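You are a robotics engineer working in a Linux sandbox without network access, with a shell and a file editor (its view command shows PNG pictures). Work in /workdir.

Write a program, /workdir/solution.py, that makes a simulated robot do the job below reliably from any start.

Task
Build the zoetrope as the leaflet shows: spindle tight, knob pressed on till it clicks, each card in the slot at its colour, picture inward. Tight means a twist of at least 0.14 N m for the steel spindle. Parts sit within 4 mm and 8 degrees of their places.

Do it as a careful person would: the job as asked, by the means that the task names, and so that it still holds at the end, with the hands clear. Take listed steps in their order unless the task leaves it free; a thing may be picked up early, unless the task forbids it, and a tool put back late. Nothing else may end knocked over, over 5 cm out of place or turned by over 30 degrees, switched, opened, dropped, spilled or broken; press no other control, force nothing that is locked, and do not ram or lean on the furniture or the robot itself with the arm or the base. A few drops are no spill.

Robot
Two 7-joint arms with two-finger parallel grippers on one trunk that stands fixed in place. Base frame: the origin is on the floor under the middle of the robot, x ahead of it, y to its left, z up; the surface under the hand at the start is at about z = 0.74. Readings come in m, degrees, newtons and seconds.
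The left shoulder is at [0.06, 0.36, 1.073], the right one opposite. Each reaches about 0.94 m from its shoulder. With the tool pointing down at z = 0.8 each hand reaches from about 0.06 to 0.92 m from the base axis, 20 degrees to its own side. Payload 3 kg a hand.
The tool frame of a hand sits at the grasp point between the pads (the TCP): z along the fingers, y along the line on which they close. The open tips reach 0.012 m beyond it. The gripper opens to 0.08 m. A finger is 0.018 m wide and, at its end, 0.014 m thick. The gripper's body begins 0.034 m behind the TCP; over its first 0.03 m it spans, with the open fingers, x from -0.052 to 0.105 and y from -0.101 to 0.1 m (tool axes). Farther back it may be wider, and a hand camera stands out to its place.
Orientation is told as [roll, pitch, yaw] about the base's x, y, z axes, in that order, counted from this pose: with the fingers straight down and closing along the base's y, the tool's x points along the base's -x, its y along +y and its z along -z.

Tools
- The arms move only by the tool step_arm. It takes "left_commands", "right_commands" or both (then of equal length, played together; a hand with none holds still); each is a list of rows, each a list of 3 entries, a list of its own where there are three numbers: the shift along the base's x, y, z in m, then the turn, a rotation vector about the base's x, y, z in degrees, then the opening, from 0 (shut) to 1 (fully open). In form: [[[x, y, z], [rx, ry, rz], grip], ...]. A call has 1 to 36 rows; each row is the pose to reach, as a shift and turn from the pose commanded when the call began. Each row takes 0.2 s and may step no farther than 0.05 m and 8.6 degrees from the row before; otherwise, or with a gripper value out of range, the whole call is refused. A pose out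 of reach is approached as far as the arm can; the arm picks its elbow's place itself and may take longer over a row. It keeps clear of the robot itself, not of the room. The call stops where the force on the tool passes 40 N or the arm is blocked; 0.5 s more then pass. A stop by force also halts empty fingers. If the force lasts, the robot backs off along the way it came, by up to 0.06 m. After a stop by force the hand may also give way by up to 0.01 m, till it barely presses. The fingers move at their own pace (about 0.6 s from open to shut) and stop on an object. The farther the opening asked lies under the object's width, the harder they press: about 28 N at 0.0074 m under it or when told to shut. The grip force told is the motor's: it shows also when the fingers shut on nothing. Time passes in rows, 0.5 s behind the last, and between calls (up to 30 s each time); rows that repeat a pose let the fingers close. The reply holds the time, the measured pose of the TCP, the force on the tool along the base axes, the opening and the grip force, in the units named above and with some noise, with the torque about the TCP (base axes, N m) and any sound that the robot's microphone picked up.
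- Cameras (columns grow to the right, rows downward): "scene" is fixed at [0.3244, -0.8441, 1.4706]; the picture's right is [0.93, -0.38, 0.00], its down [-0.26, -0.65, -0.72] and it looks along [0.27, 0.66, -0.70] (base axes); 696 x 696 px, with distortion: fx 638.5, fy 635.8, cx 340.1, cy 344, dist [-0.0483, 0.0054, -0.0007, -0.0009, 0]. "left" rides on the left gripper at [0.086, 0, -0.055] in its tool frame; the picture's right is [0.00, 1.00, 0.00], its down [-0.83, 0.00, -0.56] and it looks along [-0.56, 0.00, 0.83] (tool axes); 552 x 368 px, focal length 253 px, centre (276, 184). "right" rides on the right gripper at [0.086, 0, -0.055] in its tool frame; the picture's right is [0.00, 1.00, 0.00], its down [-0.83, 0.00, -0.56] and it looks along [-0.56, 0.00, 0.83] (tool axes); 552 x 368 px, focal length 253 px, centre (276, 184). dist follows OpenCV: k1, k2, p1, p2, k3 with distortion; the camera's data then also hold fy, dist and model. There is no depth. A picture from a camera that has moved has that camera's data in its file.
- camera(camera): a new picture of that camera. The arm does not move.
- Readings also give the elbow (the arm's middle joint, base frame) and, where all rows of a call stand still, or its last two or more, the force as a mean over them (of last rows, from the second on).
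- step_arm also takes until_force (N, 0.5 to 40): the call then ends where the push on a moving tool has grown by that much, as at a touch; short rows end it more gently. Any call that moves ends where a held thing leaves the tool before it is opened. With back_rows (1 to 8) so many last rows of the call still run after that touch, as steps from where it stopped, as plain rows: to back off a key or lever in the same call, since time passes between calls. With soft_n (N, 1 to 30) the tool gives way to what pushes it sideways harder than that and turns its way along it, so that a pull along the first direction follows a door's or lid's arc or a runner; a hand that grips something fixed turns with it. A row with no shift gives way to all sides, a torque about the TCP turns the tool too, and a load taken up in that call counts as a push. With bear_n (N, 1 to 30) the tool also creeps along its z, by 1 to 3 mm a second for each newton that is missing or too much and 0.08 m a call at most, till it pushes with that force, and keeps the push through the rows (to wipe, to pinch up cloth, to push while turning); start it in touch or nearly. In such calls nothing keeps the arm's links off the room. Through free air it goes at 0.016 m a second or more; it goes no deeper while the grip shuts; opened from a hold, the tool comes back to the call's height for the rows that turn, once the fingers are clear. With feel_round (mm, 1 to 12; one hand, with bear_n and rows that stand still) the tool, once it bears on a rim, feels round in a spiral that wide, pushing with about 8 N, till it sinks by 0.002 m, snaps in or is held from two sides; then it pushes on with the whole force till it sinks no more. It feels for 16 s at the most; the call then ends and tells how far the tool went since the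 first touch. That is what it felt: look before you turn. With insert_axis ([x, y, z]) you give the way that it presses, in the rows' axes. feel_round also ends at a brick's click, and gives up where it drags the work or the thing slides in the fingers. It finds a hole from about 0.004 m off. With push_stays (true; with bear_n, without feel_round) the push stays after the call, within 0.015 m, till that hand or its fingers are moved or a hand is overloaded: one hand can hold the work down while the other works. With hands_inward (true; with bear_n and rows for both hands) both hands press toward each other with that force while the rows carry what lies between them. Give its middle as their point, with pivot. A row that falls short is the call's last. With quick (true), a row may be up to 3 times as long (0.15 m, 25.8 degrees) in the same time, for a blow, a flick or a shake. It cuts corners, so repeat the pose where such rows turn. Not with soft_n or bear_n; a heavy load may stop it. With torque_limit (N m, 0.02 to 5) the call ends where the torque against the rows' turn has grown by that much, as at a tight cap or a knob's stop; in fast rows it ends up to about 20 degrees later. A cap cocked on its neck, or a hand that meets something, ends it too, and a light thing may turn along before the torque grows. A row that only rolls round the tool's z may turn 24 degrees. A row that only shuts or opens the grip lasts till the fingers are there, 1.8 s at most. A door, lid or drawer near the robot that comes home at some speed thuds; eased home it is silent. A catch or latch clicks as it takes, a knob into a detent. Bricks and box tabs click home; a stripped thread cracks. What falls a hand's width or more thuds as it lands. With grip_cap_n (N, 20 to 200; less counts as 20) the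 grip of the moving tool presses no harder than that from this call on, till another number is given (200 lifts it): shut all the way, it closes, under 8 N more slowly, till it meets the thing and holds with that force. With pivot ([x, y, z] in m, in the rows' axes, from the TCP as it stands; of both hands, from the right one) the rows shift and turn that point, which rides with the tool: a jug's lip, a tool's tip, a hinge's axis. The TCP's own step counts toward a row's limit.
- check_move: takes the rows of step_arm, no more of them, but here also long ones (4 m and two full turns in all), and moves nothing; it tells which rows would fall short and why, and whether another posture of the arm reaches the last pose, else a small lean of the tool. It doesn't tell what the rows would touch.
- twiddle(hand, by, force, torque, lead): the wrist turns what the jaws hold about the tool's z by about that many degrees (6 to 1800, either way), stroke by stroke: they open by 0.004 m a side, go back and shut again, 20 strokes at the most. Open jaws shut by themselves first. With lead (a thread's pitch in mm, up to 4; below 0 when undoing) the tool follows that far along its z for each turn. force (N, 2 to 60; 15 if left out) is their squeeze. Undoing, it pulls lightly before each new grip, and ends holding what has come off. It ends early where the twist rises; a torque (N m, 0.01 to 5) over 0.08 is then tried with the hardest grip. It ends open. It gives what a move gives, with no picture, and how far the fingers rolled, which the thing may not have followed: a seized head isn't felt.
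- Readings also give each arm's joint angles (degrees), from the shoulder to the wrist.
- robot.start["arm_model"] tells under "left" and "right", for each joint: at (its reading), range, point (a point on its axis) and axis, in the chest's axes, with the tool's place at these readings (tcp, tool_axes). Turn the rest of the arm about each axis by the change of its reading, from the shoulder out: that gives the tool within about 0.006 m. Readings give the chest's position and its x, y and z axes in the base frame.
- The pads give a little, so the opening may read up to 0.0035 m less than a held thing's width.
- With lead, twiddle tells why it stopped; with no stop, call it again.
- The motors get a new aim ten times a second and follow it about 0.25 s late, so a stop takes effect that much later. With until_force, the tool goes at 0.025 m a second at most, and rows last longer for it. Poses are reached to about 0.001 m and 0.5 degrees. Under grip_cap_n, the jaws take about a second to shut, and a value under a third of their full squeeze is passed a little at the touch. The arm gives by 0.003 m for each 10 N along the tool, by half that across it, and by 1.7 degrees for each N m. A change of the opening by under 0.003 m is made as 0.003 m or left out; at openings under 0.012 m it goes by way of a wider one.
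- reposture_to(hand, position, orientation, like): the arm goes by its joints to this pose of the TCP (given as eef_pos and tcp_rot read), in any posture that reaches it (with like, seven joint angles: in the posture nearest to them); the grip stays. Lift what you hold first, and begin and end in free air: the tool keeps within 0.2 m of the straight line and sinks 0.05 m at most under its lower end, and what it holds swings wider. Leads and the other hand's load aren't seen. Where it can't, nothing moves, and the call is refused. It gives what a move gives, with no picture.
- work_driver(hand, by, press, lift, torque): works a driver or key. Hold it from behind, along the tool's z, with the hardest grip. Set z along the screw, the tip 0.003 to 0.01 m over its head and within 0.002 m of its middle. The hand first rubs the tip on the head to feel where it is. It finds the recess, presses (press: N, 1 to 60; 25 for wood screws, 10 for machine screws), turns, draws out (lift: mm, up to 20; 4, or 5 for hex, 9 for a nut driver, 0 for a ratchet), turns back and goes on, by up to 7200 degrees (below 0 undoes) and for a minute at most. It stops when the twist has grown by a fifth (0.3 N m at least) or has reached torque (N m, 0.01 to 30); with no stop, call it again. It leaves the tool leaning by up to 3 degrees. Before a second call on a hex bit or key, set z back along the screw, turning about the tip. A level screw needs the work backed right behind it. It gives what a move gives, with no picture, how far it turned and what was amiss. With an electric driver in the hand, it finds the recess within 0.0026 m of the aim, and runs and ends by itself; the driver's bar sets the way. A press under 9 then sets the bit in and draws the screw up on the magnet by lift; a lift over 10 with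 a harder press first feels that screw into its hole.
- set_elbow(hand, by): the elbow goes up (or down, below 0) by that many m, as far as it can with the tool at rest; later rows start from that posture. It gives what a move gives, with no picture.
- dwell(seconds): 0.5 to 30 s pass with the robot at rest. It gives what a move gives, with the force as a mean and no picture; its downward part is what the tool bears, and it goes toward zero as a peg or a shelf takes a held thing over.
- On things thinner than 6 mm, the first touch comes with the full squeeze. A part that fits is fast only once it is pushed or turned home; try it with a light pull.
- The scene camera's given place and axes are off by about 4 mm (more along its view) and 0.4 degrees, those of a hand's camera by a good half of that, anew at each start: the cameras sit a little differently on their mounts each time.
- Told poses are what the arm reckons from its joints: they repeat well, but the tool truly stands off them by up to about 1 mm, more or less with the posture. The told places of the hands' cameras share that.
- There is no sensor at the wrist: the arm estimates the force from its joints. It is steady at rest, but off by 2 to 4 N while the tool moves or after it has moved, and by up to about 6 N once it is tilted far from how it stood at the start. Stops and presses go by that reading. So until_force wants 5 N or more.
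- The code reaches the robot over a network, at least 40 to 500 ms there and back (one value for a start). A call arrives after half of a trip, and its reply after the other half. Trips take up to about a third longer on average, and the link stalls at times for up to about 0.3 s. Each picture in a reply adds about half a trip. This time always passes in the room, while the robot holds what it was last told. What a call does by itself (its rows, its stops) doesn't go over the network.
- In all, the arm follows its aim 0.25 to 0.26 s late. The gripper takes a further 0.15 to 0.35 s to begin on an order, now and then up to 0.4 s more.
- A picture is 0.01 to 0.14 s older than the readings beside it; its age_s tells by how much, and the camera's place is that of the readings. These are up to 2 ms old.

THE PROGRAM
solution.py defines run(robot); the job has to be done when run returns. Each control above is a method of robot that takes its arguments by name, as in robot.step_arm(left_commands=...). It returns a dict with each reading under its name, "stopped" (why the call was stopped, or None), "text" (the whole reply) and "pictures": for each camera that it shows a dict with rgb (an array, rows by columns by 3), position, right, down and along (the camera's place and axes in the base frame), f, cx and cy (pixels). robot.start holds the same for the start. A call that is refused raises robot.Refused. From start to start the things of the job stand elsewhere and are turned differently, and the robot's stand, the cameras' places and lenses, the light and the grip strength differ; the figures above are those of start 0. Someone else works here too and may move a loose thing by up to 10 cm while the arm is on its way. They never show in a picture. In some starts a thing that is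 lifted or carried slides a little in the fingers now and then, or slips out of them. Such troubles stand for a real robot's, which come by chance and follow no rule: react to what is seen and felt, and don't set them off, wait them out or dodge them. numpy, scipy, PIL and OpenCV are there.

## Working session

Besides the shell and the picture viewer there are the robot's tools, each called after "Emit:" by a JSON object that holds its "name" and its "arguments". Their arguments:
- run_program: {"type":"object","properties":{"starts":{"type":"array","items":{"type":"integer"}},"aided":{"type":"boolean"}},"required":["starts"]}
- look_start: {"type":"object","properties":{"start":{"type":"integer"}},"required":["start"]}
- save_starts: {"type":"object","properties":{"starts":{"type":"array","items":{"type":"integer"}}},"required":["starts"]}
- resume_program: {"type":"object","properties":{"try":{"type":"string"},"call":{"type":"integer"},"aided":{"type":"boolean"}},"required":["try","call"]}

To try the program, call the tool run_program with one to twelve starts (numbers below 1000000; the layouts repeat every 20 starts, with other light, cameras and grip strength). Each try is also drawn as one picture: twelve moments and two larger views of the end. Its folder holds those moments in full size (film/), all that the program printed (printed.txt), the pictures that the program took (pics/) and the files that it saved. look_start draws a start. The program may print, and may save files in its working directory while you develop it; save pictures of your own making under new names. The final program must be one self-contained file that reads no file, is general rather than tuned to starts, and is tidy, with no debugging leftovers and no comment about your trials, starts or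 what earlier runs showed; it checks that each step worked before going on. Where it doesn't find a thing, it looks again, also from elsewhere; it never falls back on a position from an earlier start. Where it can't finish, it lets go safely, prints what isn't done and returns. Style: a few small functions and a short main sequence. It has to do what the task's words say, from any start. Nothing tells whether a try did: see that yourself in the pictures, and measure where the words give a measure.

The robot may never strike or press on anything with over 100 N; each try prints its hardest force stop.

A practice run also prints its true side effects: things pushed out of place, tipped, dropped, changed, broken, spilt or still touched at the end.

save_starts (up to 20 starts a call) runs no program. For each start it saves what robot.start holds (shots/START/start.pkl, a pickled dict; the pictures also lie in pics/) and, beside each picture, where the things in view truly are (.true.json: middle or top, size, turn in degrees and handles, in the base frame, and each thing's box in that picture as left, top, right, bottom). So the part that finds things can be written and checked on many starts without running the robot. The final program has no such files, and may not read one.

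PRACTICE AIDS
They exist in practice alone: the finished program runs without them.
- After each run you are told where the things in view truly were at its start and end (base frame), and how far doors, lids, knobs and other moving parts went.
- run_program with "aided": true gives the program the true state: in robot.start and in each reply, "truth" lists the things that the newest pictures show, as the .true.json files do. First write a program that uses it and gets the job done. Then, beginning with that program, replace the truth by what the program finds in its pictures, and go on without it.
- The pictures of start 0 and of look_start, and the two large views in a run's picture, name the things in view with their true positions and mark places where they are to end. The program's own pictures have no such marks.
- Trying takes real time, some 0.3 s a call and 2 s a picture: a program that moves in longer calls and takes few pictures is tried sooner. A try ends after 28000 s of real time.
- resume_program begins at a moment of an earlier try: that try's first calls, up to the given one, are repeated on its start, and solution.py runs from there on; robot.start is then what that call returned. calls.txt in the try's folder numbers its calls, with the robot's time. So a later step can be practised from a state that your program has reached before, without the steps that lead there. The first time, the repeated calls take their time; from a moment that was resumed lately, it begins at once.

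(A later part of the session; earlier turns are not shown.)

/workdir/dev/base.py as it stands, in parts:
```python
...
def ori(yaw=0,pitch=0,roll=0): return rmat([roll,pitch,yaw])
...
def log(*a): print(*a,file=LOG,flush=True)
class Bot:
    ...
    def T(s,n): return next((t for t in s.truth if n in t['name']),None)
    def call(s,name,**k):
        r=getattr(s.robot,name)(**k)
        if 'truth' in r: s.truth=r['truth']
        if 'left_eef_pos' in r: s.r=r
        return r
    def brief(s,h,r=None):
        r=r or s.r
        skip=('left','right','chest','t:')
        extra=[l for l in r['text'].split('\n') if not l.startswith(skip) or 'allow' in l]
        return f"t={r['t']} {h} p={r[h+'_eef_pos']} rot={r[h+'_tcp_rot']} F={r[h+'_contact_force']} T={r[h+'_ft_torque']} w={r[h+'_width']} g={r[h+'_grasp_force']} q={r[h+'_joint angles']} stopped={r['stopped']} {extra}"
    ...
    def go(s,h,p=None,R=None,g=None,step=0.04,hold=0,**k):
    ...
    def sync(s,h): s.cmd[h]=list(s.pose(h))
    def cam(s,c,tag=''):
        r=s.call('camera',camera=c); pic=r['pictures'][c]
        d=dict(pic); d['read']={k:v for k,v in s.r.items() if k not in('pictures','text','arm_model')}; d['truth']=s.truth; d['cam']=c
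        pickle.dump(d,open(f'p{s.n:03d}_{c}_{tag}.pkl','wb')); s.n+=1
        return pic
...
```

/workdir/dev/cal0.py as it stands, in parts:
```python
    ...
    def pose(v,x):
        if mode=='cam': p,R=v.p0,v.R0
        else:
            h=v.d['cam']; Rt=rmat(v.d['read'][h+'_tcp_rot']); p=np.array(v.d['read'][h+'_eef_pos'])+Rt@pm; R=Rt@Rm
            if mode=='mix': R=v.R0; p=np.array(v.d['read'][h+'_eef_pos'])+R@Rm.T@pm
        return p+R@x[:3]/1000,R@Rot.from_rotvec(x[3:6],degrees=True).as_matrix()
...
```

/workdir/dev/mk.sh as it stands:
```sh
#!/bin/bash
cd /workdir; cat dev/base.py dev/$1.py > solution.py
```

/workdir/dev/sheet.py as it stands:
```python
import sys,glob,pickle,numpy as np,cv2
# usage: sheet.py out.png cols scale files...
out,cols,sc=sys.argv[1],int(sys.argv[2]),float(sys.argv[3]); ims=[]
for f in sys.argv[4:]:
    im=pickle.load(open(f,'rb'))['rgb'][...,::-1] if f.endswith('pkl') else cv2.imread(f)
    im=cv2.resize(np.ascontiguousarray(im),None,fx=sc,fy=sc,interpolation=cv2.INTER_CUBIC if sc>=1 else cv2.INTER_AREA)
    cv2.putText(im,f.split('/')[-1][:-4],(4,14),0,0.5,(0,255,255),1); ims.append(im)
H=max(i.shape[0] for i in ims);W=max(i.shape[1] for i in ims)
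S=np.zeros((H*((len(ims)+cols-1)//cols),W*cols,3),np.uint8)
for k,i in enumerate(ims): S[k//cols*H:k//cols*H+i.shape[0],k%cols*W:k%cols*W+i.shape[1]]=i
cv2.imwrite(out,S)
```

View /workdir/v/a.png

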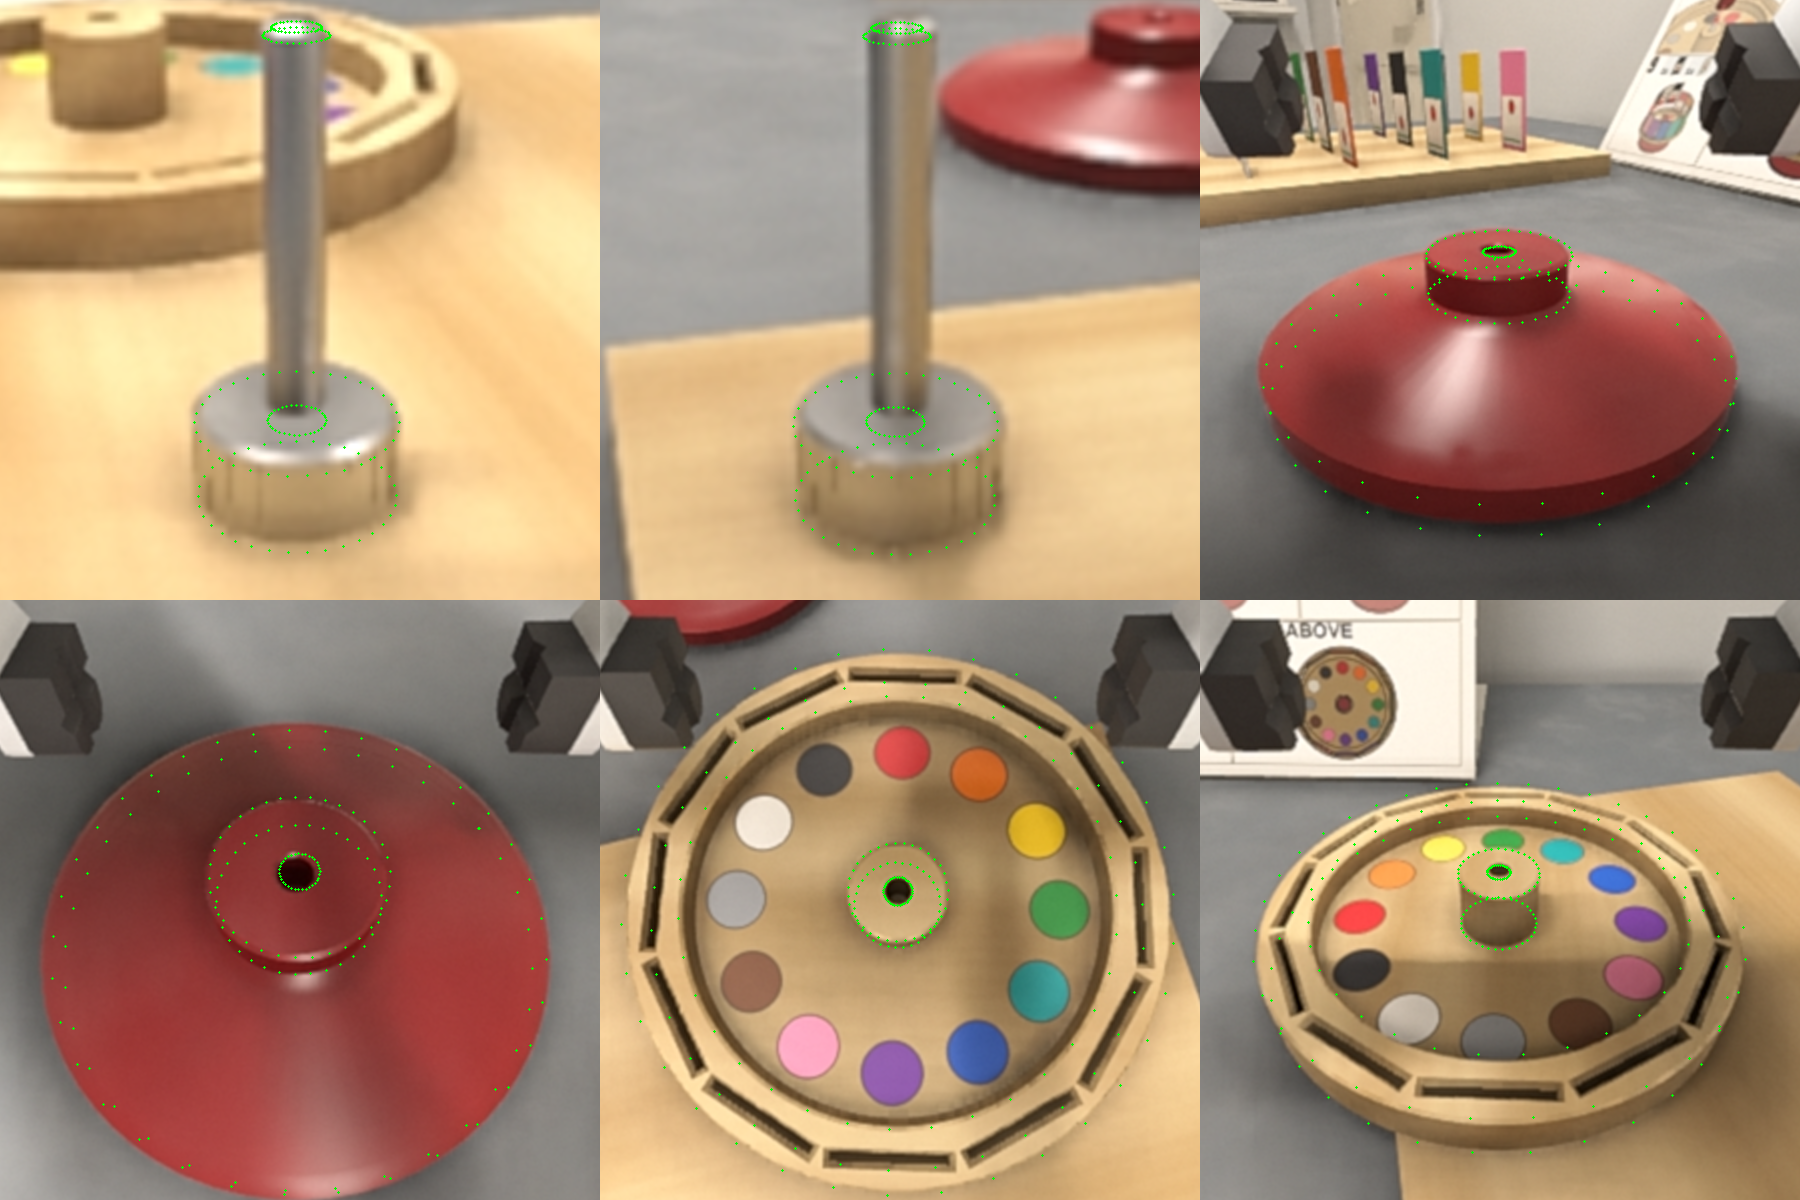

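View /workdir/v/b.png

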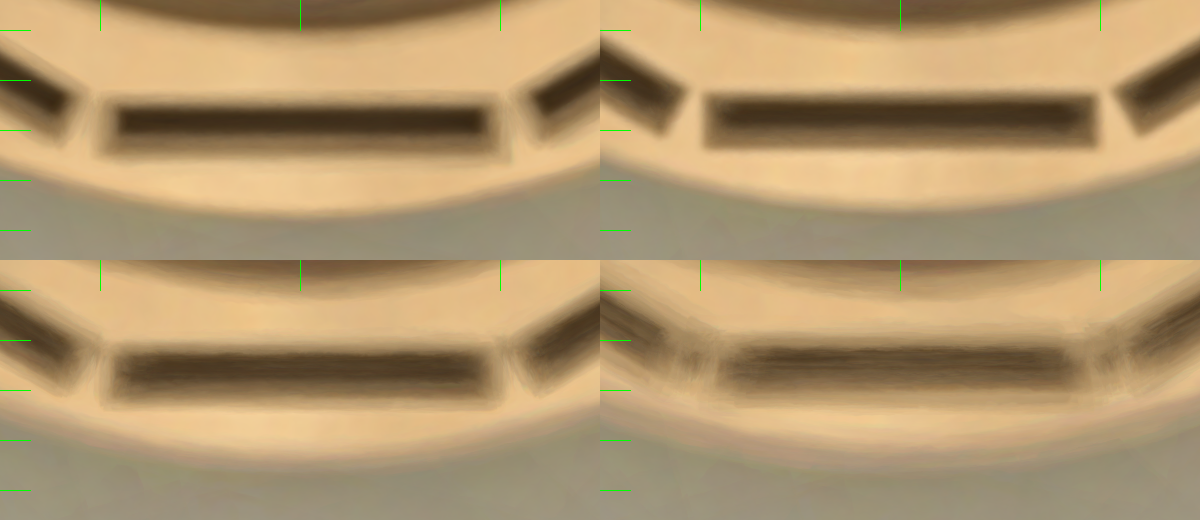

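```bash
cd /workdir
cat > dev/e3.py <<'EOF'
def run(robot):
    b=Bot(robot); h='right'
    sp=np.array([0.5053,-0.2193,0.758]); ft=np.array([0.5864,0.0077,0.774])
    def fine(p,R=None):
        b.go(h,p,R,hold=1)
        for i in range(2):
            e=p-b.pose(h)[0]
            if np.linalg.norm(e)<0.0004: break
            b.go(h,b.cmd[h][0]+e,hold=1)
    def tr(): b.cam('right'); log([ (t['name'],t['centre'],t['yaw'],t['tilt']) for t in b.truth if 'card' not in t['name']])
    b.go('left',[0.45,0.4,1.05],ori())
    b.go(h,sp+[0,0,0.1],ori(),g=0.4); fine(sp+[0,0,0.044]); b.cam(h,'pre')
    b.go(h,g=0); b.cam(h,'held'); b.go(h,sp+[0,0,0.12]); tr()
    b.go(h,ft+[0,0,0.1]); tr(); fine(ft+[0,0,0.044+0.013]); b.cam(h,'above')
    b.go(h,ft+[0,0,0.040],until_force=6); tr()
    for i in range(3):
        r=b.call('twiddle',hand=h,by=1800,lead=1.25,torque=0.16); log(b.brief(h)); b.sync(h); tr()
EOF
dev/mk.sh e3
```

```text
(no output)
```

Emit:
{"name": "run_program", "arguments": {"starts": [19], "aided": true}}

```text
start 19: the program ran to its end; ended at 206 s after 22 calls; force stops 0; side effects: none; picture: runs/006_start19/film.png
truly, at the start (base frame, m): zoetrope foot middle [0.586, 0.007, 0.757], turned 94.0 degrees; brass bearing ring middle [0.528, -0.361, 0.763], turned 22.0 degrees; red zoetrope card middle [0.546, 0.401, 0.788], turned -91.0 degrees; orange zoetrope card middle [0.61, 0.256, 0.788], turned -91.0 degrees; yellow zoetrope card middle [0.743, 0.326, 0.788], turned -91.0 degrees; green zoetrope card middle [0.612, 0.4, 0.788], turned -91.0 degrees; teal zoetrope card middle [0.676, 0.255, 0.788], turned -91.0 degrees; blue zoetrope card middle [0.545, 0.329, 0.788], turned -91.0 degrees; purple zoetrope card middle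 [0.678, 0.399, 0.788], turned -91.0 degrees; pink zoetrope card middle [0.742, 0.254, 0.788], turned -91.0 degrees; brown zoetrope card middle [0.611, 0.328, 0.788], turned -91.0 degrees; grey zoetrope card middle [0.744, 0.398, 0.788], turned -91.0 degrees; white zoetrope card middle [0.544, 0.257, 0.788], turned -91.0 degrees; black zoetrope card middle [0.677, 0.327, 0.788], turned -91.0 degrees; slotted zoetrope dish middle [0.668, -0.173, 0.773], turned -2.0 degrees; steel spindle middle [0.505, -0.22, 0.786], turned -76.0 degrees
truly, at the end (base frame, m): zoetrope foot middle [0.596, -0.004, 0.757], turned 68.0 degrees; brass bearing ring middle [0.528, -0.361, 0.763], turned 22.0 degrees; red zoetrope card middle [0.546, 0.401, 0.788], turned -91.0 degrees; orange zoetrope card middle [0.61, 0.256, 0.788], turned -91.0 degrees; yellow zoetrope card middle [0.743, 0.326, 0.788], turned -91.0 degrees; green zoetrope card middle [0.612, 0.4, 0.788], turned -91.0 degrees; teal zoetrope card middle [0.676, 0.255, 0.788], turned -91.0 degrees; blue zoetrope card middle [0.545, 0.329, 0.788], turned -91.0 degrees; purple zoetrope card middle [0.678, 0.399, 0.788], turned -91.0 degrees; pink zoetrope card middle [0.742, 0.254, 0.788], turned -91.0 degrees; brown zoetrope card middle [0.611, 0.328, 0.788], turned -91.0 degrees; grey zoetrope card middle [0.744, 0.398, 0.788], turned -91.0 degrees; white zoetrope card middle [0.544, 0.257, 0.788], turned -91.0 degrees; black zoetrope card middle [0.677, 0.327, 0.788], turned -91.0 degrees; slotted zoetrope dish middle [0.668, -0.173, 0.773], turned -2.0 degrees; steel spindle middle [0.596, -0.004, 0.802], turned -81.0 degrees
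```

```bash
cd /workdir; cat > dev/lg.sh <<'EOF'
#!/bin/bash
R=$(ls -d /workdir/runs/*_start* | tail -1); sed -E 's/ q=\[[^]]*\]//; s/"(right|left) joints allow[^"]*",? ?//' $R/log.txt
EOF
chmod +x dev/lg.sh; dev/lg.sh | cut -c1-700; python3 dev/sheet.py v/a.png 4 0.9 $(ls -d runs/*_start* | tail -1)/p*.pkl
```

```text
go [0.45 0.4  1.05] {} err [ 0.1 -0.4 -0.2] [ 0.  -0.2  0.1] t=1.3 left p=[0.4501, 0.3996, 1.0498] rot=[0.0, -0.2, 0.1] F=[-0.2, -0.8, 2.1] T=[0.06, 0.0, -0.06] w=0.08 g=0.0 stopped=None []
go [ 0.5053 -0.2193  0.858 ] {} err [-0.3  0.3  0.2] [0.1 0.1 0.2] t=3.0 right p=[0.505, -0.219, 0.8582] rot=[0.1, 0.1, 0.2] F=[-0.9, -0.6, -0.3] T=[0.16, 0.04, 0.21] w=0.0316 g=0.0 stopped=None []
go [ 0.5053 -0.2193  0.802 ] {} err [-0.1 -0.6 -0.2] [-0.   0.2  0.1] t=4.4 right p=[0.5052, -0.2199, 0.8018] rot=[0.0, 0.2, 0.1] F=[-0.6, 0.3, 0.6] T=[-0.06, 0.12, 0.0] w=0.0316 g=0.1 stopped=None []
go [ 0.5054 -0.2187  0.8022] {} err [-0.7 -0.4 -0.4] [-0.   0.1  0.1] t=5.6 right p=[0.5047, -0.2191, 0.8018] rot=[0.0, 0.1, 0.1] F=[-0.7, 0.8, 0.0] T=[-0.07, 0.03, 0.01] w=0.0316 g=0.1 stopped=None []
go [ 0.506  -0.2189  0.8024] {} err [-0.1 -0.5  0.5] [-0.   0.1  0.1] t=6.8 right p=[0.5059, -0.2194, 0.8029] rot=[0.0, 0.1, 0.1] F=[-1.6, 1.0, -0.5] T=[-0.08, -0.02, -0.09] w=0.0316 g=0.1 stopped=None []
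go [ 0.506  -0.2189  0.8024] {} err [-0.2 -0.4  0.4] [-0.   0.1  0.1] t=8.6 right p=[0.5058, -0.2193, 0.8028] rot=[0.0, 0.1, 0.1] F=[-1.6, 1.3, -0.5] T=[-0.09, -0.02, -0.1] w=0.0076 g=29.8 stopped=None []
go [ 0.5053 -0.2193  0.878 ] {} err [ 0.3 -0.4  0.4] [-0.   0.1  0.1] t=10.3 right p=[0.5056, -0.2197, 0.8784] rot=[0.0, 0.1, 0.1] F=[0.6, 0.3, -1.6] T=[-0.04, -0.05, -0.07] w=0.0076 g=29.8 stopped=None []
[('zoetrope foot', [0.586, 0.007, 0.757], 94.0, 0), ('brass bearing ring', [0.528, -0.361, 0.763], 22.0, 0), ('slotted zoetrope dish', [0.668, -0.173, 0.773], -2.0, 0), ('steel spindle', [0.505, -0.22, 0.862], -76.0, 0)]
go [0.5864 0.0077 0.874 ] {} err [-0.1  0.2 -0.8] [-0.1  0.   0. ] t=12.9 right p=[0.5863, 0.0079, 0.8732] rot=[-0.1, 0.0, 0.0] F=[0.1, -2.2, -2.5] T=[0.19, -0.12, 0.18] w=0.0076 g=30.2 stopped=None []
[('zoetrope foot', [0.586, 0.007, 0.757], 94.0, 0), ('slotted zoetrope dish', [0.668, -0.173, 0.773], -2.0, 0), ('steel spindle', [0.586, 0.007, 0.857], -76.0, 0), ('spindle knob', [0.662, -0.416, 0.749], -7.0, 180)]
go [0.5864 0.0077 0.831 ] {} err [ 0.  -0.3 -0.1] [ 0.  -0.1  0. ] t=14.7 right p=[0.5864, 0.0074, 0.8309] rot=[0.0, -0.1, 0.0] F=[0.6, 0.1, -1.6] T=[-0.09, 0.04, -0.06] w=0.0076 g=30.3 stopped=None []
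go [0.5864 0.0077 0.814 ] {'until_force': 6} err [-0.3 -0.2 12.5] [0. 0. 0.] t=16.5 right p=[0.5861, 0.0075, 0.8265] rot=[0.0, 0.0, 0.0] F=[1.1, 0.3, 0.0] T=[-0.1, 0.08, -0.03] w=0.0076 g=29.5 stopped=stopped in row 1 (right hand): the force on the tool changed by as much as was asked; the commanded pose now lies on the row's line, as far along as the tool got ["stopped in row 1 (right hand): the force on the tool changed by as much as was asked; the commanded pose now lies on the row's line, as far along as the tool got"]
[('zoetrope foot', [0.586, 0.007, 0.757], 94.0, 0), ('slotted zoetrope dish', [0.668, -0.173, 0.773], -2.0, 0), ('steel spindle', [0.586, 0.007, 0.81], -76.0, 0), ('spindle knob', [0.662, -0.416, 0.749], -7.0, 180)]
t=78.1 right p=[0.5855, 0.0072, 0.8233] rot=[0.1, 0.9, -90.7] F=[-1.6, -2.0, -2.9] T=[0.27, -0.22, -0.1] w=0.0148 g=0.0 stopped=None ['fingers rolled: 990.0', 'strokes: 7']
[('zoetrope foot', [0.585, 0.007, 0.757], 94.0, 0), ('slotted zoetrope dish', [0.668, -0.173, 0.773], -2.0, 0), ('steel spindle', [0.585, 0.007, 0.806], 13.0, 0), ('spindle knob', [0.662, -0.416, 0.749], -7.0, 180)]
t=138.3 right p=[0.5846, 0.0067, 0.82] rot=[0.2, 0.7, -91.5] F=[0.7, 0.8, -0.6] T=[0.0, -0.01, -0.16] w=0.0148 g=0.1 stopped=None ['fingers rolled: 900.0', 'strokes: 6']
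[('zoetrope foot', [0.584, 0.006, 0.757], 94.0, 0), ('slotted zoetrope dish', [0.668, -0.173, 0.773], -2.0, 0), ('steel spindle', [0.584, 0.006, 0.803], -160.0, 0), ('spindle knob', [0.662, -0.416, 0.749], -7.0, 180)]
t=205.3 right p=[0.5846, 0.0031, 0.8184] rot=[0.8, -0.2, -27.8] F=[1.2, -0.3, -1.7] T=[0.2, 0.14, 0.1] w=0.0 g=23.5 stopped=the grip shut on nothing ['fingers rolled: 672.0', 'strokes: 5', 'stopped: the grip shut on nothing']
[('zoetrope foot', [0.596, -0.004, 0.757], 68.0, 0), ('slotted zoetrope dish', [0.668, -0.173, 0.773], -2.0, 0), ('steel spindle', [0.596, -0.004, 0.802], -81.0, 0), ('spindle knob', [0.662, -0.416, 0.749], -7.0, 180)]
```

View /workdir/v/a.png

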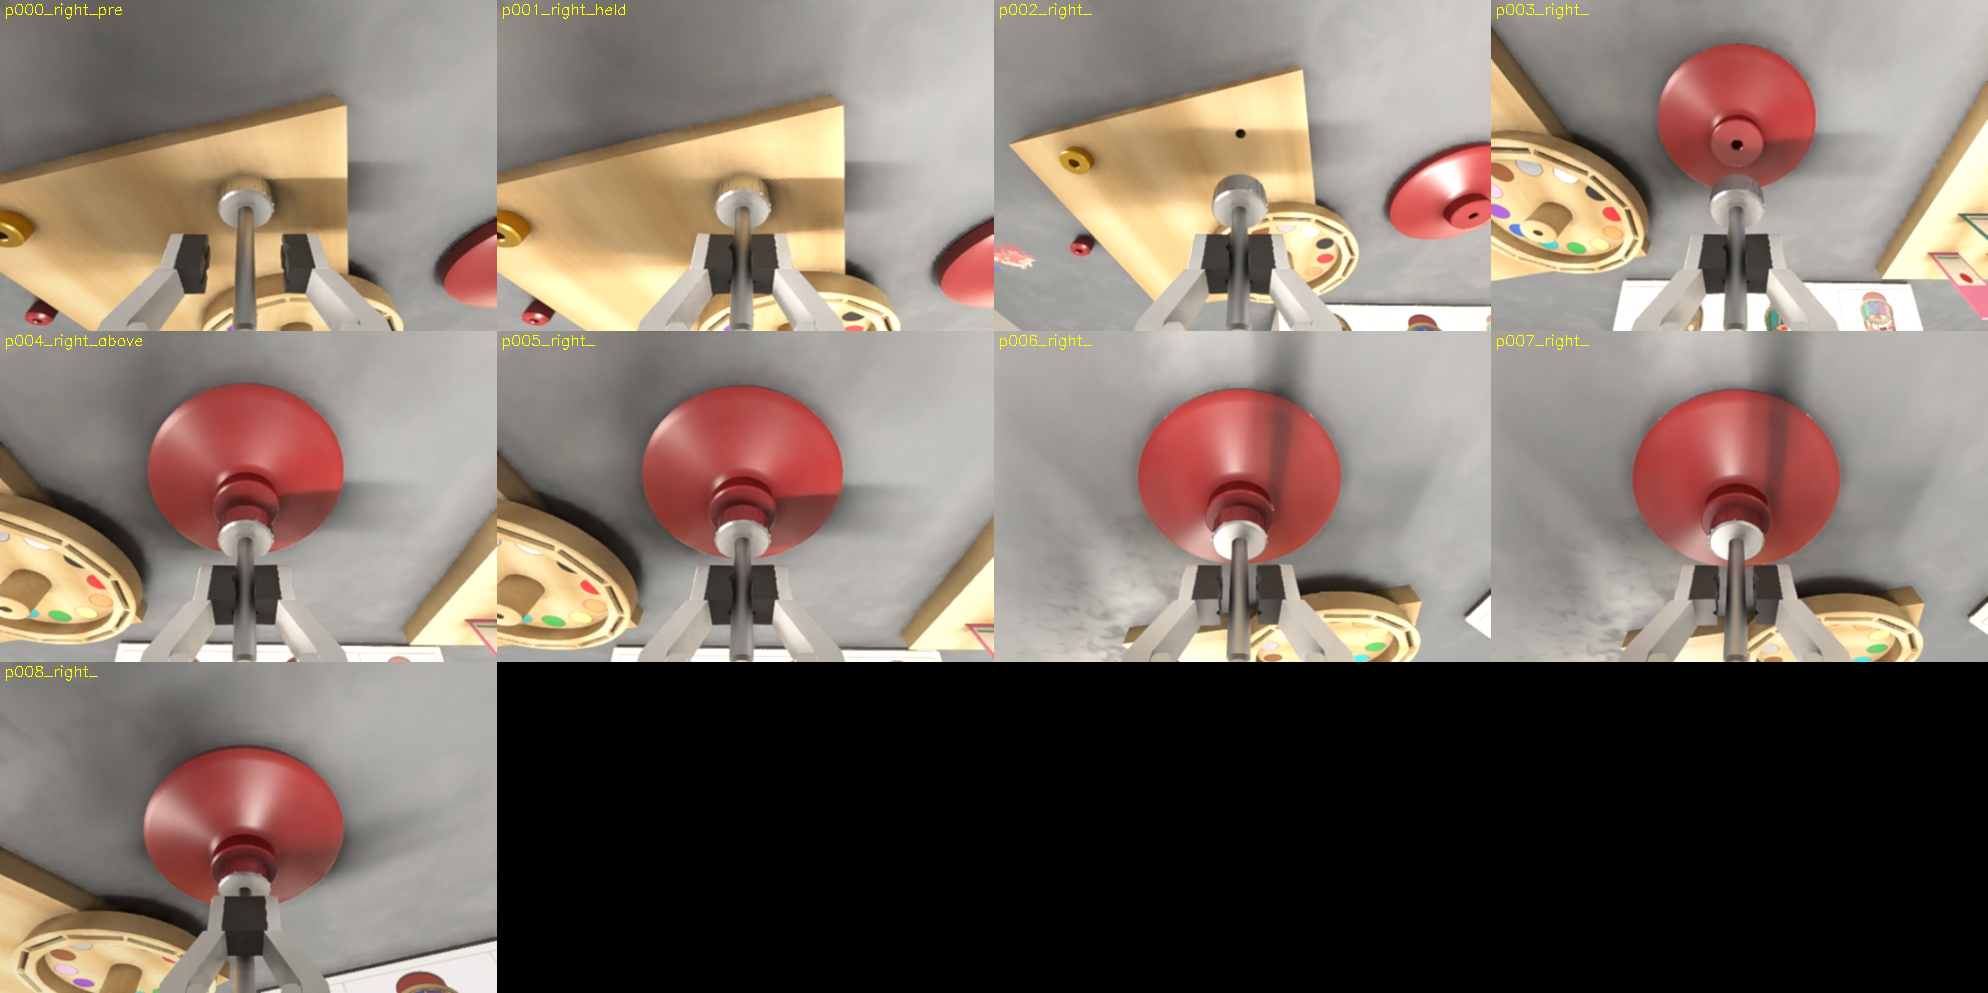

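```bash
cd /workdir; tail -7 runs/006_start19/calls.txt; cat > dev/e4.py <<'EOF'
def run(robot):
    b=Bot(robot); h='right'
    def tr():
        r=b.call('camera',camera='right'); return [ (t['centre'],t['yaw']) for t in b.truth if t['name'] in('zoetrope foot','steel spindle')]
    def Rz(a): return Rot.from_euler('z',a,degrees=True).as_matrix()
    def turn(a,n,g,**k):
        r=b.call('step_arm',right_commands=[[[0,0,0],[0,0,a*(i+1)/n],g] for i in range(n)],**k)
        return r
    def show(tag):
        r=b.r; d=b.call('dwell',seconds=0.6)
        log(tag,r['right_eef_pos'],r['right_tcp_rot'],'Fz',r['right_contact_force'][2],d['right_contact_force'],'Tz',r['right_ft_torque'][2],d['right_ft_torque'][2],'w',r['right_width'],tr(),(r['stopped'] or '')[:80])
    b.g[h]=0.25
    b.go(h,g=0.25); b.go(h,[0.5846,0.0067,0.819],ori(90)); show('free')
    for i in range(3): turn(-10,4,0.25); show('free')
    for s in range(3):
        b.sync(h); c=b.T('spindle')['centre']; b.go(h,[c[0]+0.0004,c[1]+0.0007,0.819],ori(90),g=0.25); b.go(h,g=0); show('closed')
        turn(0,5,0,bear_n=12); show('press')
        for i in range(15):
            turn(-12,4,0,bear_n=12); show('turn')
        b.sync(h); b.go(h,g=0.25); show('open')
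EOF
dev/mk.sh e4
```

```text
16 16.8 s camera
17 78.1 s twiddle
18 78.3 s camera
19 138.3 s twiddle
20 138.6 s camera
21 205.3 s twiddle
22 205.6 s camera
```

Emit:
{"name": "resume_program", "arguments": {"try": "006_start19", "call": 19, "aided": true}}

```text
start 19: the program ran to its end; ended at 310 s after 178 calls; force stops 0; side effects: none; picture: runs/007_start19/film.png
truly, at the start (base frame, m): zoetrope foot middle [0.586, 0.007, 0.757], turned 94.0 degrees; brass bearing ring middle [0.528, -0.361, 0.763], turned 22.0 degrees; red zoetrope card middle [0.546, 0.401, 0.788], turned -91.0 degrees; orange zoetrope card middle [0.61, 0.256, 0.788], turned -91.0 degrees; yellow zoetrope card middle [0.743, 0.326, 0.788], turned -91.0 degrees; green zoetrope card middle [0.612, 0.4, 0.788], turned -91.0 degrees; teal zoetrope card middle [0.676, 0.255, 0.788], turned -91.0 degrees; blue zoetrope card middle [0.545, 0.329, 0.788], turned -91.0 degrees; purple zoetrope card middle [0.678, 0.399, 0.788], turned -91.0 degrees; pink zoetrope card middle [0.742, 0.254, 0.788], turned -91.0 degrees; brown zoetrope card middle [0.611, 0.328, 0.788], turned -91.0 degrees; grey zoetrope card middle [0.744, 0.398, 0.788], turned -91.0 degrees; white zoetrope card middle [0.544, 0.257, 0.788], turned -91.0 degrees; black zoetrope card middle [0.677, 0.327, 0.788], turned -91.0 degrees; slotted zoetrope dish middle [0.668, -0.173, 0.773], turned -2.0 degrees; steel spindle middle [0.505, -0.22, 0.786], turned -76.0 degrees
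truly, at the end (base frame, m): zoetrope foot middle [0.585, 0.007, 0.757], turned 94.0 degrees; brass bearing ring middle [0.528, -0.361, 0.763], turned 22.0 degrees; red zoetrope card middle [0.546, 0.401, 0.788], turned -91.0 degrees; orange zoetrope card middle [0.61, 0.256, 0.788], turned -91.0 degrees; yellow zoetrope card middle [0.743, 0.326, 0.788], turned -91.0 degrees; green zoetrope card middle [0.612, 0.4, 0.788], turned -91.0 degrees; teal zoetrope card middle [0.676, 0.255, 0.788], turned -91.0 degrees; blue zoetrope card middle [0.545, 0.329, 0.788], turned -91.0 degrees; purple zoetrope card middle [0.678, 0.399, 0.788], turned -91.0 degrees; pink zoetrope card middle [0.742, 0.254, 0.788], turned -91.0 degrees; brown zoetrope card middle [0.611, 0.328, 0.788], turned -91.0 degrees; grey zoetrope card middle [0.744, 0.398, 0.788], turned -91.0 degrees; white zoetrope card middle [0.544, 0.257, 0.788], turned -91.0 degrees; black zoetrope card middle [0.677, 0.327, 0.788], turned -91.0 degrees; slotted zoetrope dish middle [0.668, -0.173, 0.773], turned -2.0 degrees; steel spindle middle [0.585, 0.007, 0.803], turned -160.0 degrees
```

```bash
cd /workdir; dev/lg.sh | grep -v '^go' | cut -c1-260
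```

```text
free [0.5841, 0.0074, 0.8198] [-0.1, 0.7, -123.9] Fz -1.4 [0.7, -1.6, -1.6] Tz -0.07 -0.05 w 0.0196 [([0.584, 0.006, 0.757], 94.0), ([0.584, 0.006, 0.803], -160.0)] 
free [0.5842, 0.0065, 0.8197] [-0.1, 0.7, -123.9] Fz -1.6 [1.0, -1.5, -1.5] Tz -0.04 -0.07 w 0.0196 [([0.584, 0.006, 0.757], 94.0), ([0.584, 0.006, 0.803], -160.0)] 
free [0.5842, 0.0065, 0.8197] [-0.1, 0.7, -123.9] Fz -1.6 [0.9, -1.7, -1.6] Tz -0.05 -0.08 w 0.0196 [([0.584, 0.006, 0.757], 94.0), ([0.584, 0.006, 0.803], -160.0)] 
free [0.5842, 0.0065, 0.8197] [-0.1, 0.7, -123.9] Fz -1.5 [0.7, -1.6, -1.6] Tz -0.06 -0.04 w 0.0196 [([0.584, 0.006, 0.757], 94.0), ([0.584, 0.006, 0.803], -160.0)] 
closed [0.584, 0.0067, 0.8197] [-0.1, 0.7, -123.9] Fz -1.4 [0.0, -1.2, -1.3] Tz -0.04 -0.03 w 0.0076 [([0.584, 0.006, 0.757], 94.0), ([0.584, 0.006, 0.803], -160.0)] 
press [0.5841, 0.0067, 0.8196] [0.0, 0.8, -123.9] Fz 11.1 [-2.9, -2.6, 11.1] Tz -0.06 -0.04 w 0.0076 [([0.584, 0.006, 0.757], 94.0), ([0.584, 0.006, 0.803], -160.0)] 
turn [0.5842, 0.0067, 0.8196] [0.0, 0.8, -123.9] Fz 11.0 [-2.7, -2.9, 10.5] Tz -0.05 -0.05 w 0.0076 [([0.585, 0.006, 0.757], 94.0), ([0.585, 0.006, 0.803], -160.0)] 
turn [0.5842, 0.0068, 0.8196] [0.0, 0.8, -123.9] Fz 10.4 [-2.5, -2.6, 10.2] Tz -0.04 -0.06 w 0.0076 [([0.585, 0.007, 0.757], 94.0), ([0.585, 0.007, 0.803], -160.0)] 
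turn [0.5843, 0.0068, 0.8196] [0.0, 0.9, -123.9] Fz 10.3 [-2.2, -2.7, 10.2] Tz -0.05 -0.05 w 0.0076 [([0.585, 0.007, 0.757], 94.0), ([0.585, 0.007, 0.803], -160.0)] 
turn [0.5843, 0.0068, 0.8196] [0.0, 0.9, -123.9] Fz 10.1 [-2.1, -2.6, 10.1] Tz -0.05 -0.04 w 0.0076 [([0.585, 0.007, 0.757], 94.0), ([0.585, 0.007, 0.803], -160.0)] 
turn [0.5844, 0.0069, 0.8196] [0.0, 0.9, -123.9] Fz 10.1 [-1.6, -2.3, 10.0] Tz -0.05 -0.04 w 0.0076 [([0.585, 0.007, 0.757], 94.0), ([0.585, 0.007, 0.803], -160.0)] 
turn [0.5844, 0.0069, 0.8196] [0.0, 0.9, -123.9] Fz 10.0 [-1.4, -2.3, 10.0] Tz -0.04 -0.02 w 0.0076 [([0.585, 0.007, 0.757], 94.0), ([0.585, 0.007, 0.803], -160.0)] 
turn [0.5845, 0.0069, 0.8195] [0.0, 0.9, -123.9] Fz 10.0 [-1.4, -2.1, 9.8] Tz -0.04 -0.06 w 0.0076 [([0.585, 0.007, 0.757], 94.0), ([0.585, 0.007, 0.803], -160.0)] 
turn [0.5845, 0.007, 0.8195] [0.0, 0.9, -123.9] Fz 9.8 [-1.4, -2.2, 9.9] Tz -0.04 -0.03 w 0.0076 [([0.585, 0.007, 0.757], 94.0), ([0.585, 0.007, 0.803], -160.0)] 
turn [0.5846, 0.007, 0.8195] [0.0, 0.9, -123.9] Fz 9.8 [-1.2, -2.2, 9.9] Tz 0.0 -0.02 w 0.0076 [([0.585, 0.007, 0.757], 94.0), ([0.585, 0.007, 0.803], -160.0)] 
turn [0.5846, 0.007, 0.8195] [0.0, 0.9, -123.9] Fz 9.8 [-1.0, -1.9, 9.8] Tz -0.04 -0.04 w 0.0076 [([0.585, 0.007, 0.757], 94.0), ([0.585, 0.007, 0.803], -160.0)] 
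turn [0.5846, 0.007, 0.8195] [0.0, 0.9, -123.9] Fz 9.8 [-0.8, -1.9, 9.7] Tz -0.04 -0.03 w 0.0076 [([0.585, 0.007, 0.757], 94.0), ([0.585, 0.007, 0.803], -160.0)] 
turn [0.5846, 0.007, 0.8195] [0.0, 0.9, -123.9] Fz 9.7 [-0.8, -1.9, 9.7] Tz -0.04 -0.03 w 0.0076 [([0.585, 0.007, 0.757], 94.0), ([0.585, 0.007, 0.803], -160.0)] 
turn [0.5847, 0.007, 0.8195] [0.0, 0.9, -123.9] Fz 9.9 [-0.5, -1.9, 9.6] Tz -0.02 -0.04 w 0.0076 [([0.585, 0.007, 0.757], 94.0), ([0.585, 0.007, 0.803], -160.0)] 
turn [0.5849, 0.007, 0.8196] [0.0, 0.9, -123.9] Fz 9.6 [-0.4, -1.7, 9.6] Tz -0.06 -0.02 w 0.0076 [([0.585, 0.007, 0.757], 94.0), ([0.585, 0.007, 0.803], -160.0)] 
turn [0.5849, 0.007, 0.8195] [0.0, 0.9, -123.9] Fz 9.5 [-0.4, -1.8, 9.6] Tz -0.04 -0.04 w 0.0076 [([0.585, 0.007, 0.757], 94.0), ([0.585, 0.007, 0.803], -160.0)] 
open [0.585, 0.007, 0.8195] [0.1, 0.9, -123.9] Fz -1.4 [1.0, -1.6, -1.5] Tz -0.05 -0.04 w 0.0196 [([0.585, 0.007, 0.757], 94.0), ([0.585, 0.007, 0.803], -160.0)] 
closed [0.585, 0.007, 0.8195] [0.0, 0.9, -123.9] Fz -1.5 [1.1, -1.6, -1.4] Tz -0.07 -0.05 w 0.0076 [([0.585, 0.007, 0.757], 94.0), ([0.585, 0.007, 0.803], -160.0)] 
press [0.585, 0.0071, 0.8195] [0.2, 1.0, -124.0] Fz 13.3 [-2.3, -5.2, 12.6] Tz -0.05 -0.07 w 0.0076 [([0.585, 0.007, 0.757], 94.0), ([0.585, 0.007, 0.803], -160.0)] 
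turn [0.5851, 0.0072, 0.8194] [0.1, 1.0, -124.0] Fz 12.6 [-1.8, -5.0, 12.7] Tz -0.07 -0.04 w 0.0076 [([0.585, 0.007, 0.757], 94.0), ([0.585, 0.007, 0.803], -160.0)] 
turn [0.5851, 0.0072, 0.8194] [0.1, 1.1, -124.0] Fz 12.6 [-1.8, -4.7, 12.5] Tz -0.05 -0.06 w 0.0076 [([0.585, 0.007, 0.757], 94.0), ([0.585, 0.007, 0.803], -160.0)] 
turn [0.5852, 0.0073, 0.8194] [0.1, 1.1, -124.0] Fz 12.5 [-1.5, -4.6, 12.4] Tz -0.05 -0.07 w 0.0076 [([0.585, 0.007, 0.757], 94.0), ([0.585, 0.007, 0.803], -160.0)] 
turn [0.5852, 0.0074, 0.8194] [0.2, 1.1, -124.0] Fz 12.5 [-1.4, -4.6, 12.3] Tz -0.08 -0.06 w 0.0076 [([0.585, 0.007, 0.757], 94.0), ([0.585, 0.007, 0.803], -160.0)] 
turn [0.5852, 0.0074, 0.8194] [0.2, 1.1, -124.0] Fz 12.2 [-1.1, -4.4, 12.3] Tz -0.07 -0.07 w 0.0076 [([0.585, 0.007, 0.757], 94.0), ([0.585, 0.007, 0.803], -160.0)] 
turn [0.5853, 0.0075, 0.8194] [0.2, 1.1, -124.0] Fz 12.1 [-0.8, -4.2, 12.0] Tz -0.07 -0.07 w 0.0076 [([0.585, 0.007, 0.757], 94.0), ([0.585, 0.007, 0.803], -160.0)] 
turn [0.5853, 0.0075, 0.8193] [0.2, 1.1, -124.0] Fz 12.1 [-0.6, -4.2, 12.0] Tz -0.05 -0.06 w 0.0076 [([0.585, 0.007, 0.757], 94.0), ([0.585, 0.007, 0.803], -160.0)] 
turn [0.5851, 0.0077, 0.8192] [0.2, 1.1, -124.0] Fz 12.0 [-0.6, -4.1, 12.0] Tz -0.08 -0.06 w 0.0076 [([0.585, 0.007, 0.757], 94.0), ([0.585, 0.007, 0.803], -160.0)] 
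turn [0.5852, 0.0077, 0.8192] [0.2, 1.1, -124.0] Fz 12.0 [-0.4, -4.0, 12.0] Tz -0.09 -0.05 w 0.0076 [([0.585, 0.007, 0.757], 94.0), ([0.585, 0.007, 0.803], -160.0)] 
turn [0.5852, 0.0077, 0.8192] [0.2, 1.1, -124.0] Fz 11.9 [-0.2, -3.9, 11.9] Tz -0.06 -0.05 w 0.0076 [([0.585, 0.007, 0.757], 94.0), ([0.585, 0.007, 0.803], -160.0)] 
turn [0.5852, 0.0078, 0.8192] [0.2, 1.1, -124.0] Fz 11.9 [-0.2, -3.8, 11.8] Tz -0.07 -0.06 w 0.0076 [([0.585, 0.007, 0.757], 94.0), ([0.585, 0.007, 0.803], -160.0)] 
turn [0.5852, 0.0078, 0.8192] [0.2, 1.1, -124.0] Fz 11.7 [0.1, -3.7, 11.8] Tz -0.06 -0.05 w 0.0076 [([0.585, 0.007, 0.757], 94.0), ([0.585, 0.007, 0.803], -160.0)] 
turn [0.5853, 0.0079, 0.8191] [0.2, 1.1, -124.0] Fz 11.8 [0.2, -3.6, 11.7] Tz -0.06 -0.07 w 0.0076 [([0.585, 0.007, 0.757], 94.0), ([0.585, 0.007, 0.803], -160.0)] 
turn [0.5853, 0.0079, 0.8191] [0.2, 1.1, -124.0] Fz 11.8 [0.3, -3.5, 11.6] Tz -0.06 -0.08 w 0.0076 [([0.585, 0.007, 0.757], 94.0), ([0.585, 0.007, 0.803], -160.0)] 
turn [0.5853, 0.0079, 0.8191] [0.2, 1.1, -124.0] Fz 11.5 [0.4, -3.4, 11.6] Tz -0.08 -0.07 w 0.0076 [([0.585, 0.007, 0.757], 94.0), ([0.585, 0.007, 0.803], -160.0)] 
open [0.5853, 0.008, 0.8191] [0.1, 1.1, -124.0] Fz -1.8 [1.0, -1.9, -1.7] Tz -0.09 -0.09 w 0.0196 [([0.585, 0.007, 0.757], 94.0), ([0.585, 0.007, 0.803], -160.0)] 
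closed [0.5853, 0.008, 0.8191] [0.1, 1.1, -124.0] Fz -1.9 [0.9, -1.8, -1.7] Tz -0.08 -0.08 w 0.0076 [([0.585, 0.007, 0.757], 94.0), ([0.585, 0.007, 0.803], -160.0)] 
press [0.5853, 0.008, 0.8191] [0.1, 1.1, -124.0] Fz -1.9 [1.0, -1.9, -1.7] Tz -0.07 -0.09 w 0.0076 [([0.585, 0.007, 0.757], 94.0), ([0.585, 0.007, 0.803], -160.0)] 
turn [0.5853, 0.008, 0.8191] [0.1, 1.1, -124.0] Fz -1.8 [0.9, -2.0, -1.8] Tz -0.09 -0.08 w 0.0076 [([0.585, 0.007, 0.757], 94.0), ([0.585, 0.007, 0.803], -160.0)] 
turn [0.5853, 0.008, 0.8191] [0.1, 1.1, -124.0] Fz -1.7 [1.0, -1.9, -1.8] Tz -0.09 -0.07 w 0.0076 [([0.585, 0.007, 0.757], 94.0), ([0.585, 0.007, 0.803], -160.0)] 
turn [0.5853, 0.008, 0.8191] [0.1, 1.1, -124.0] Fz -1.7 [1.0, -1.9, -1.8] Tz -0.08 -0.09 w 0.0076 [([0.585, 0.007, 0.757], 94.0), ([0.585, 0.007, 0.803], -160.0)] 
turn [0.5853, 0.008, 0.8191] [0.1, 1.1, -124.0] Fz -1.6 [0.8, -1.9, -1.6] Tz -0.07 -0.09 w 0.0076 [([0.585, 0.007, 0.757], 94.0), ([0.585, 0.007, 0.803], -160.0)] 
turn [0.5853, 0.008, 0.8191] [0.1, 1.1, -124.0] Fz -1.7 [1.0, -1.8, -1.6] Tz -0.09 -0.07 w 0.0076 [([0.585, 0.007, 0.757], 94.0), ([0.585, 0.007, 0.803], -160.0)] 
turn [0.5853, 0.008, 0.8191] [0.1, 1.1, -124.0] Fz -1.8 [0.9, -1.8, -1.7] Tz -0.08 -0.1 w 0.0076 [([0.585, 0.007, 0.757], 94.0), ([0.585, 0.007, 0.803], -160.0)] 
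turn [0.5853, 0.008, 0.8191] [0.1, 1.1, -124.0] Fz -1.8 [0.9, -1.9, -1.8] Tz -0.09 -0.08 w 0.0076 [([0.585, 0.007, 0.757], 94.0), ([0.585, 0.007, 0.803], -160.0)] 
turn [0.5853, 0.008, 0.8191] [0.1, 1.1, -124.0] Fz -1.6 [1.1, -1.9, -1.7] Tz -0.08 -0.09 w 0.0076 [([0.585, 0.007, 0.757], 94.0), ([0.585, 0.007, 0.803], -160.0)] 
turn [0.5853, 0.008, 0.8191] [0.1, 1.1, -124.0] Fz -1.6 [1.0, -1.9, -1.7] Tz -0.09 -0.08 w 0.0076 [([0.585, 0.007, 0.757], 94.0), ([0.585, 0.007, 0.803], -160.0)] 
turn [0.5853, 0.008, 0.8191] [0.1, 1.1, -124.0] Fz -1.7 [0.8, -1.9, -1.7] Tz -0.08 -0.06 w 0.0076 [([0.585, 0.007, 0.757], 94.0), ([0.585, 0.007, 0.803], -160.0)] 
turn [0.5853, 0.008, 0.8191] [0.1, 1.1, -124.0] Fz -1.6 [0.9, -1.9, -1.6] Tz -0.09 -0.08 w 0.0076 [([0.585, 0.007, 0.757], 94.0), ([0.585, 0.007, 0.803], -160.0)] 
turn [0.5853, 0.008, 0.8191] [0.1, 1.1, -124.0] Fz -1.5 [0.9, -1.9, -1.6] Tz -0.08 -0.08 w 0.0076 [([0.585, 0.007, 0.757], 94.0), ([0.585, 0.007, 0.803], -160.0)] 
turn [0.5853, 0.008, 0.8191] [0.1, 1.1, -124.0] Fz -1.8 [0.9, -1.9, -1.7] Tz -0.08 -0.06 w 0.0076 [([0.585, 0.007, 0.757], 94.0), ([0.585, 0.007, 0.803], -160.0)] 
turn [0.5853, 0.008, 0.8191] [0.1, 1.1, -124.0] Fz -1.7 [1.0, -1.8, -1.8] Tz -0.09 -0.08 w 0.0076 [([0.585, 0.007, 0.757], 94.0), ([0.585, 0.007, 0.803], -160.0)] 
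turn [0.5853, 0.008, 0.8191] [0.1, 1.1, -124.0] Fz -1.7 [0.9, -1.7, -1.7] Tz -0.08 -0.08 w 0.0076 [([0.585, 0.007, 0.757], 94.0), ([0.585, 0.007, 0.803], -160.0)] 
open [0.5853, 0.008, 0.8191] [0.1, 1.1, -124.0] Fz -1.8 [1.0, -1.8, -1.7] Tz -0.08 -0.08 w 0.0196 [([0.585, 0.007, 0.757], 94.0), ([0.585, 0.007, 0.803], -160.0)] 
```

```bash
cd /workdir; python3 - <<'EOF'
s=open('dev/e4.py').read()
s=s.replace("b.go(h,g=0.25); b.go(h,[0.5846","b.go(h,g=0.25); b.go(h,R=ori(0)); b.go(h,[0.5846").replace("b.sync(h); c=b.T","b.sync(h); b.go(h,R=ori(0)); c=b.T").replace("range(3):\n        b.sync","range(2):\n        b.sync").replace("range(15):\n            turn(-12,4","range(10):\n            turn(-18,4")
open('dev/e4.py','w').write(s)
EOF
dev/mk.sh e4
```

```text
(no output)
```

Emit:
{"name": "resume_program", "arguments": {"try": "006_start19", "call": 19, "aided": true}}

```text
start 19: the program ran to its end; ended at 258 s after 96 calls; force stops 0; side effects: none; picture: runs/008_start19/film.png
truly, at the start (base frame, m): zoetrope foot middle [0.586, 0.007, 0.757], turned 94.0 degrees; brass bearing ring middle [0.528, -0.361, 0.763], turned 22.0 degrees; red zoetrope card middle [0.546, 0.401, 0.788], turned -91.0 degrees; orange zoetrope card middle [0.61, 0.256, 0.788], turned -91.0 degrees; yellow zoetrope card middle [0.743, 0.326, 0.788], turned -91.0 degrees; green zoetrope card middle [0.612, 0.4, 0.788], turned -91.0 degrees; teal zoetrope card middle [0.676, 0.255, 0.788], turned -91.0 degrees; blue zoetrope card middle [0.545, 0.329, 0.788], turned -91.0 degrees; purple zoetrope card middle [0.678, 0.399, 0.788], turned -91.0 degrees; pink zoetrope card middle [0.742, 0.254, 0.788], turned -91.0 degrees; brown zoetrope card middle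 [0.611, 0.328, 0.788], turned -91.0 degrees; grey zoetrope card middle [0.744, 0.398, 0.788], turned -91.0 degrees; white zoetrope card middle [0.544, 0.257, 0.788], turned -91.0 degrees; black zoetrope card middle [0.677, 0.327, 0.788], turned -91.0 degrees; slotted zoetrope dish middle [0.668, -0.173, 0.773], turned -2.0 degrees; steel spindle middle [0.505, -0.22, 0.786], turned -76.0 degrees
truly, at the end (base frame, m): zoetrope foot middle [0.585, 0.007, 0.757], turned 95.0 degrees; brass bearing ring middle [0.528, -0.361, 0.763], turned 22.0 degrees; red zoetrope card middle [0.546, 0.401, 0.788], turned -91.0 degrees; orange zoetrope card middle [0.61, 0.256, 0.788], turned -91.0 degrees; yellow zoetrope card middle [0.743, 0.326, 0.788], turned -91.0 degrees; green zoetrope card middle [0.612, 0.4, 0.788], turned -91.0 degrees; teal zoetrope card middle [0.676, 0.255, 0.788], turned -91.0 degrees; blue zoetrope card middle [0.545, 0.329, 0.788], turned -91.0 degrees; purple zoetrope card middle [0.678, 0.399, 0.788], turned -91.0 degrees; pink zoetrope card middle [0.742, 0.254, 0.788], turned -91.0 degrees; brown zoetrope card middle [0.611, 0.328, 0.788], turned -91.0 degrees; grey zoetrope card middle [0.744, 0.398, 0.788], turned -91.0 degrees; white zoetrope card middle [0.544, 0.257, 0.788], turned -91.0 degrees; black zoetrope card middle [0.677, 0.327, 0.788], turned -91.0 degrees; slotted zoetrope dish middle [0.668, -0.173, 0.773], turned -2.0 degrees; steel spindle middle [0.585, 0.007, 0.802], turned -56.0 degrees
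```

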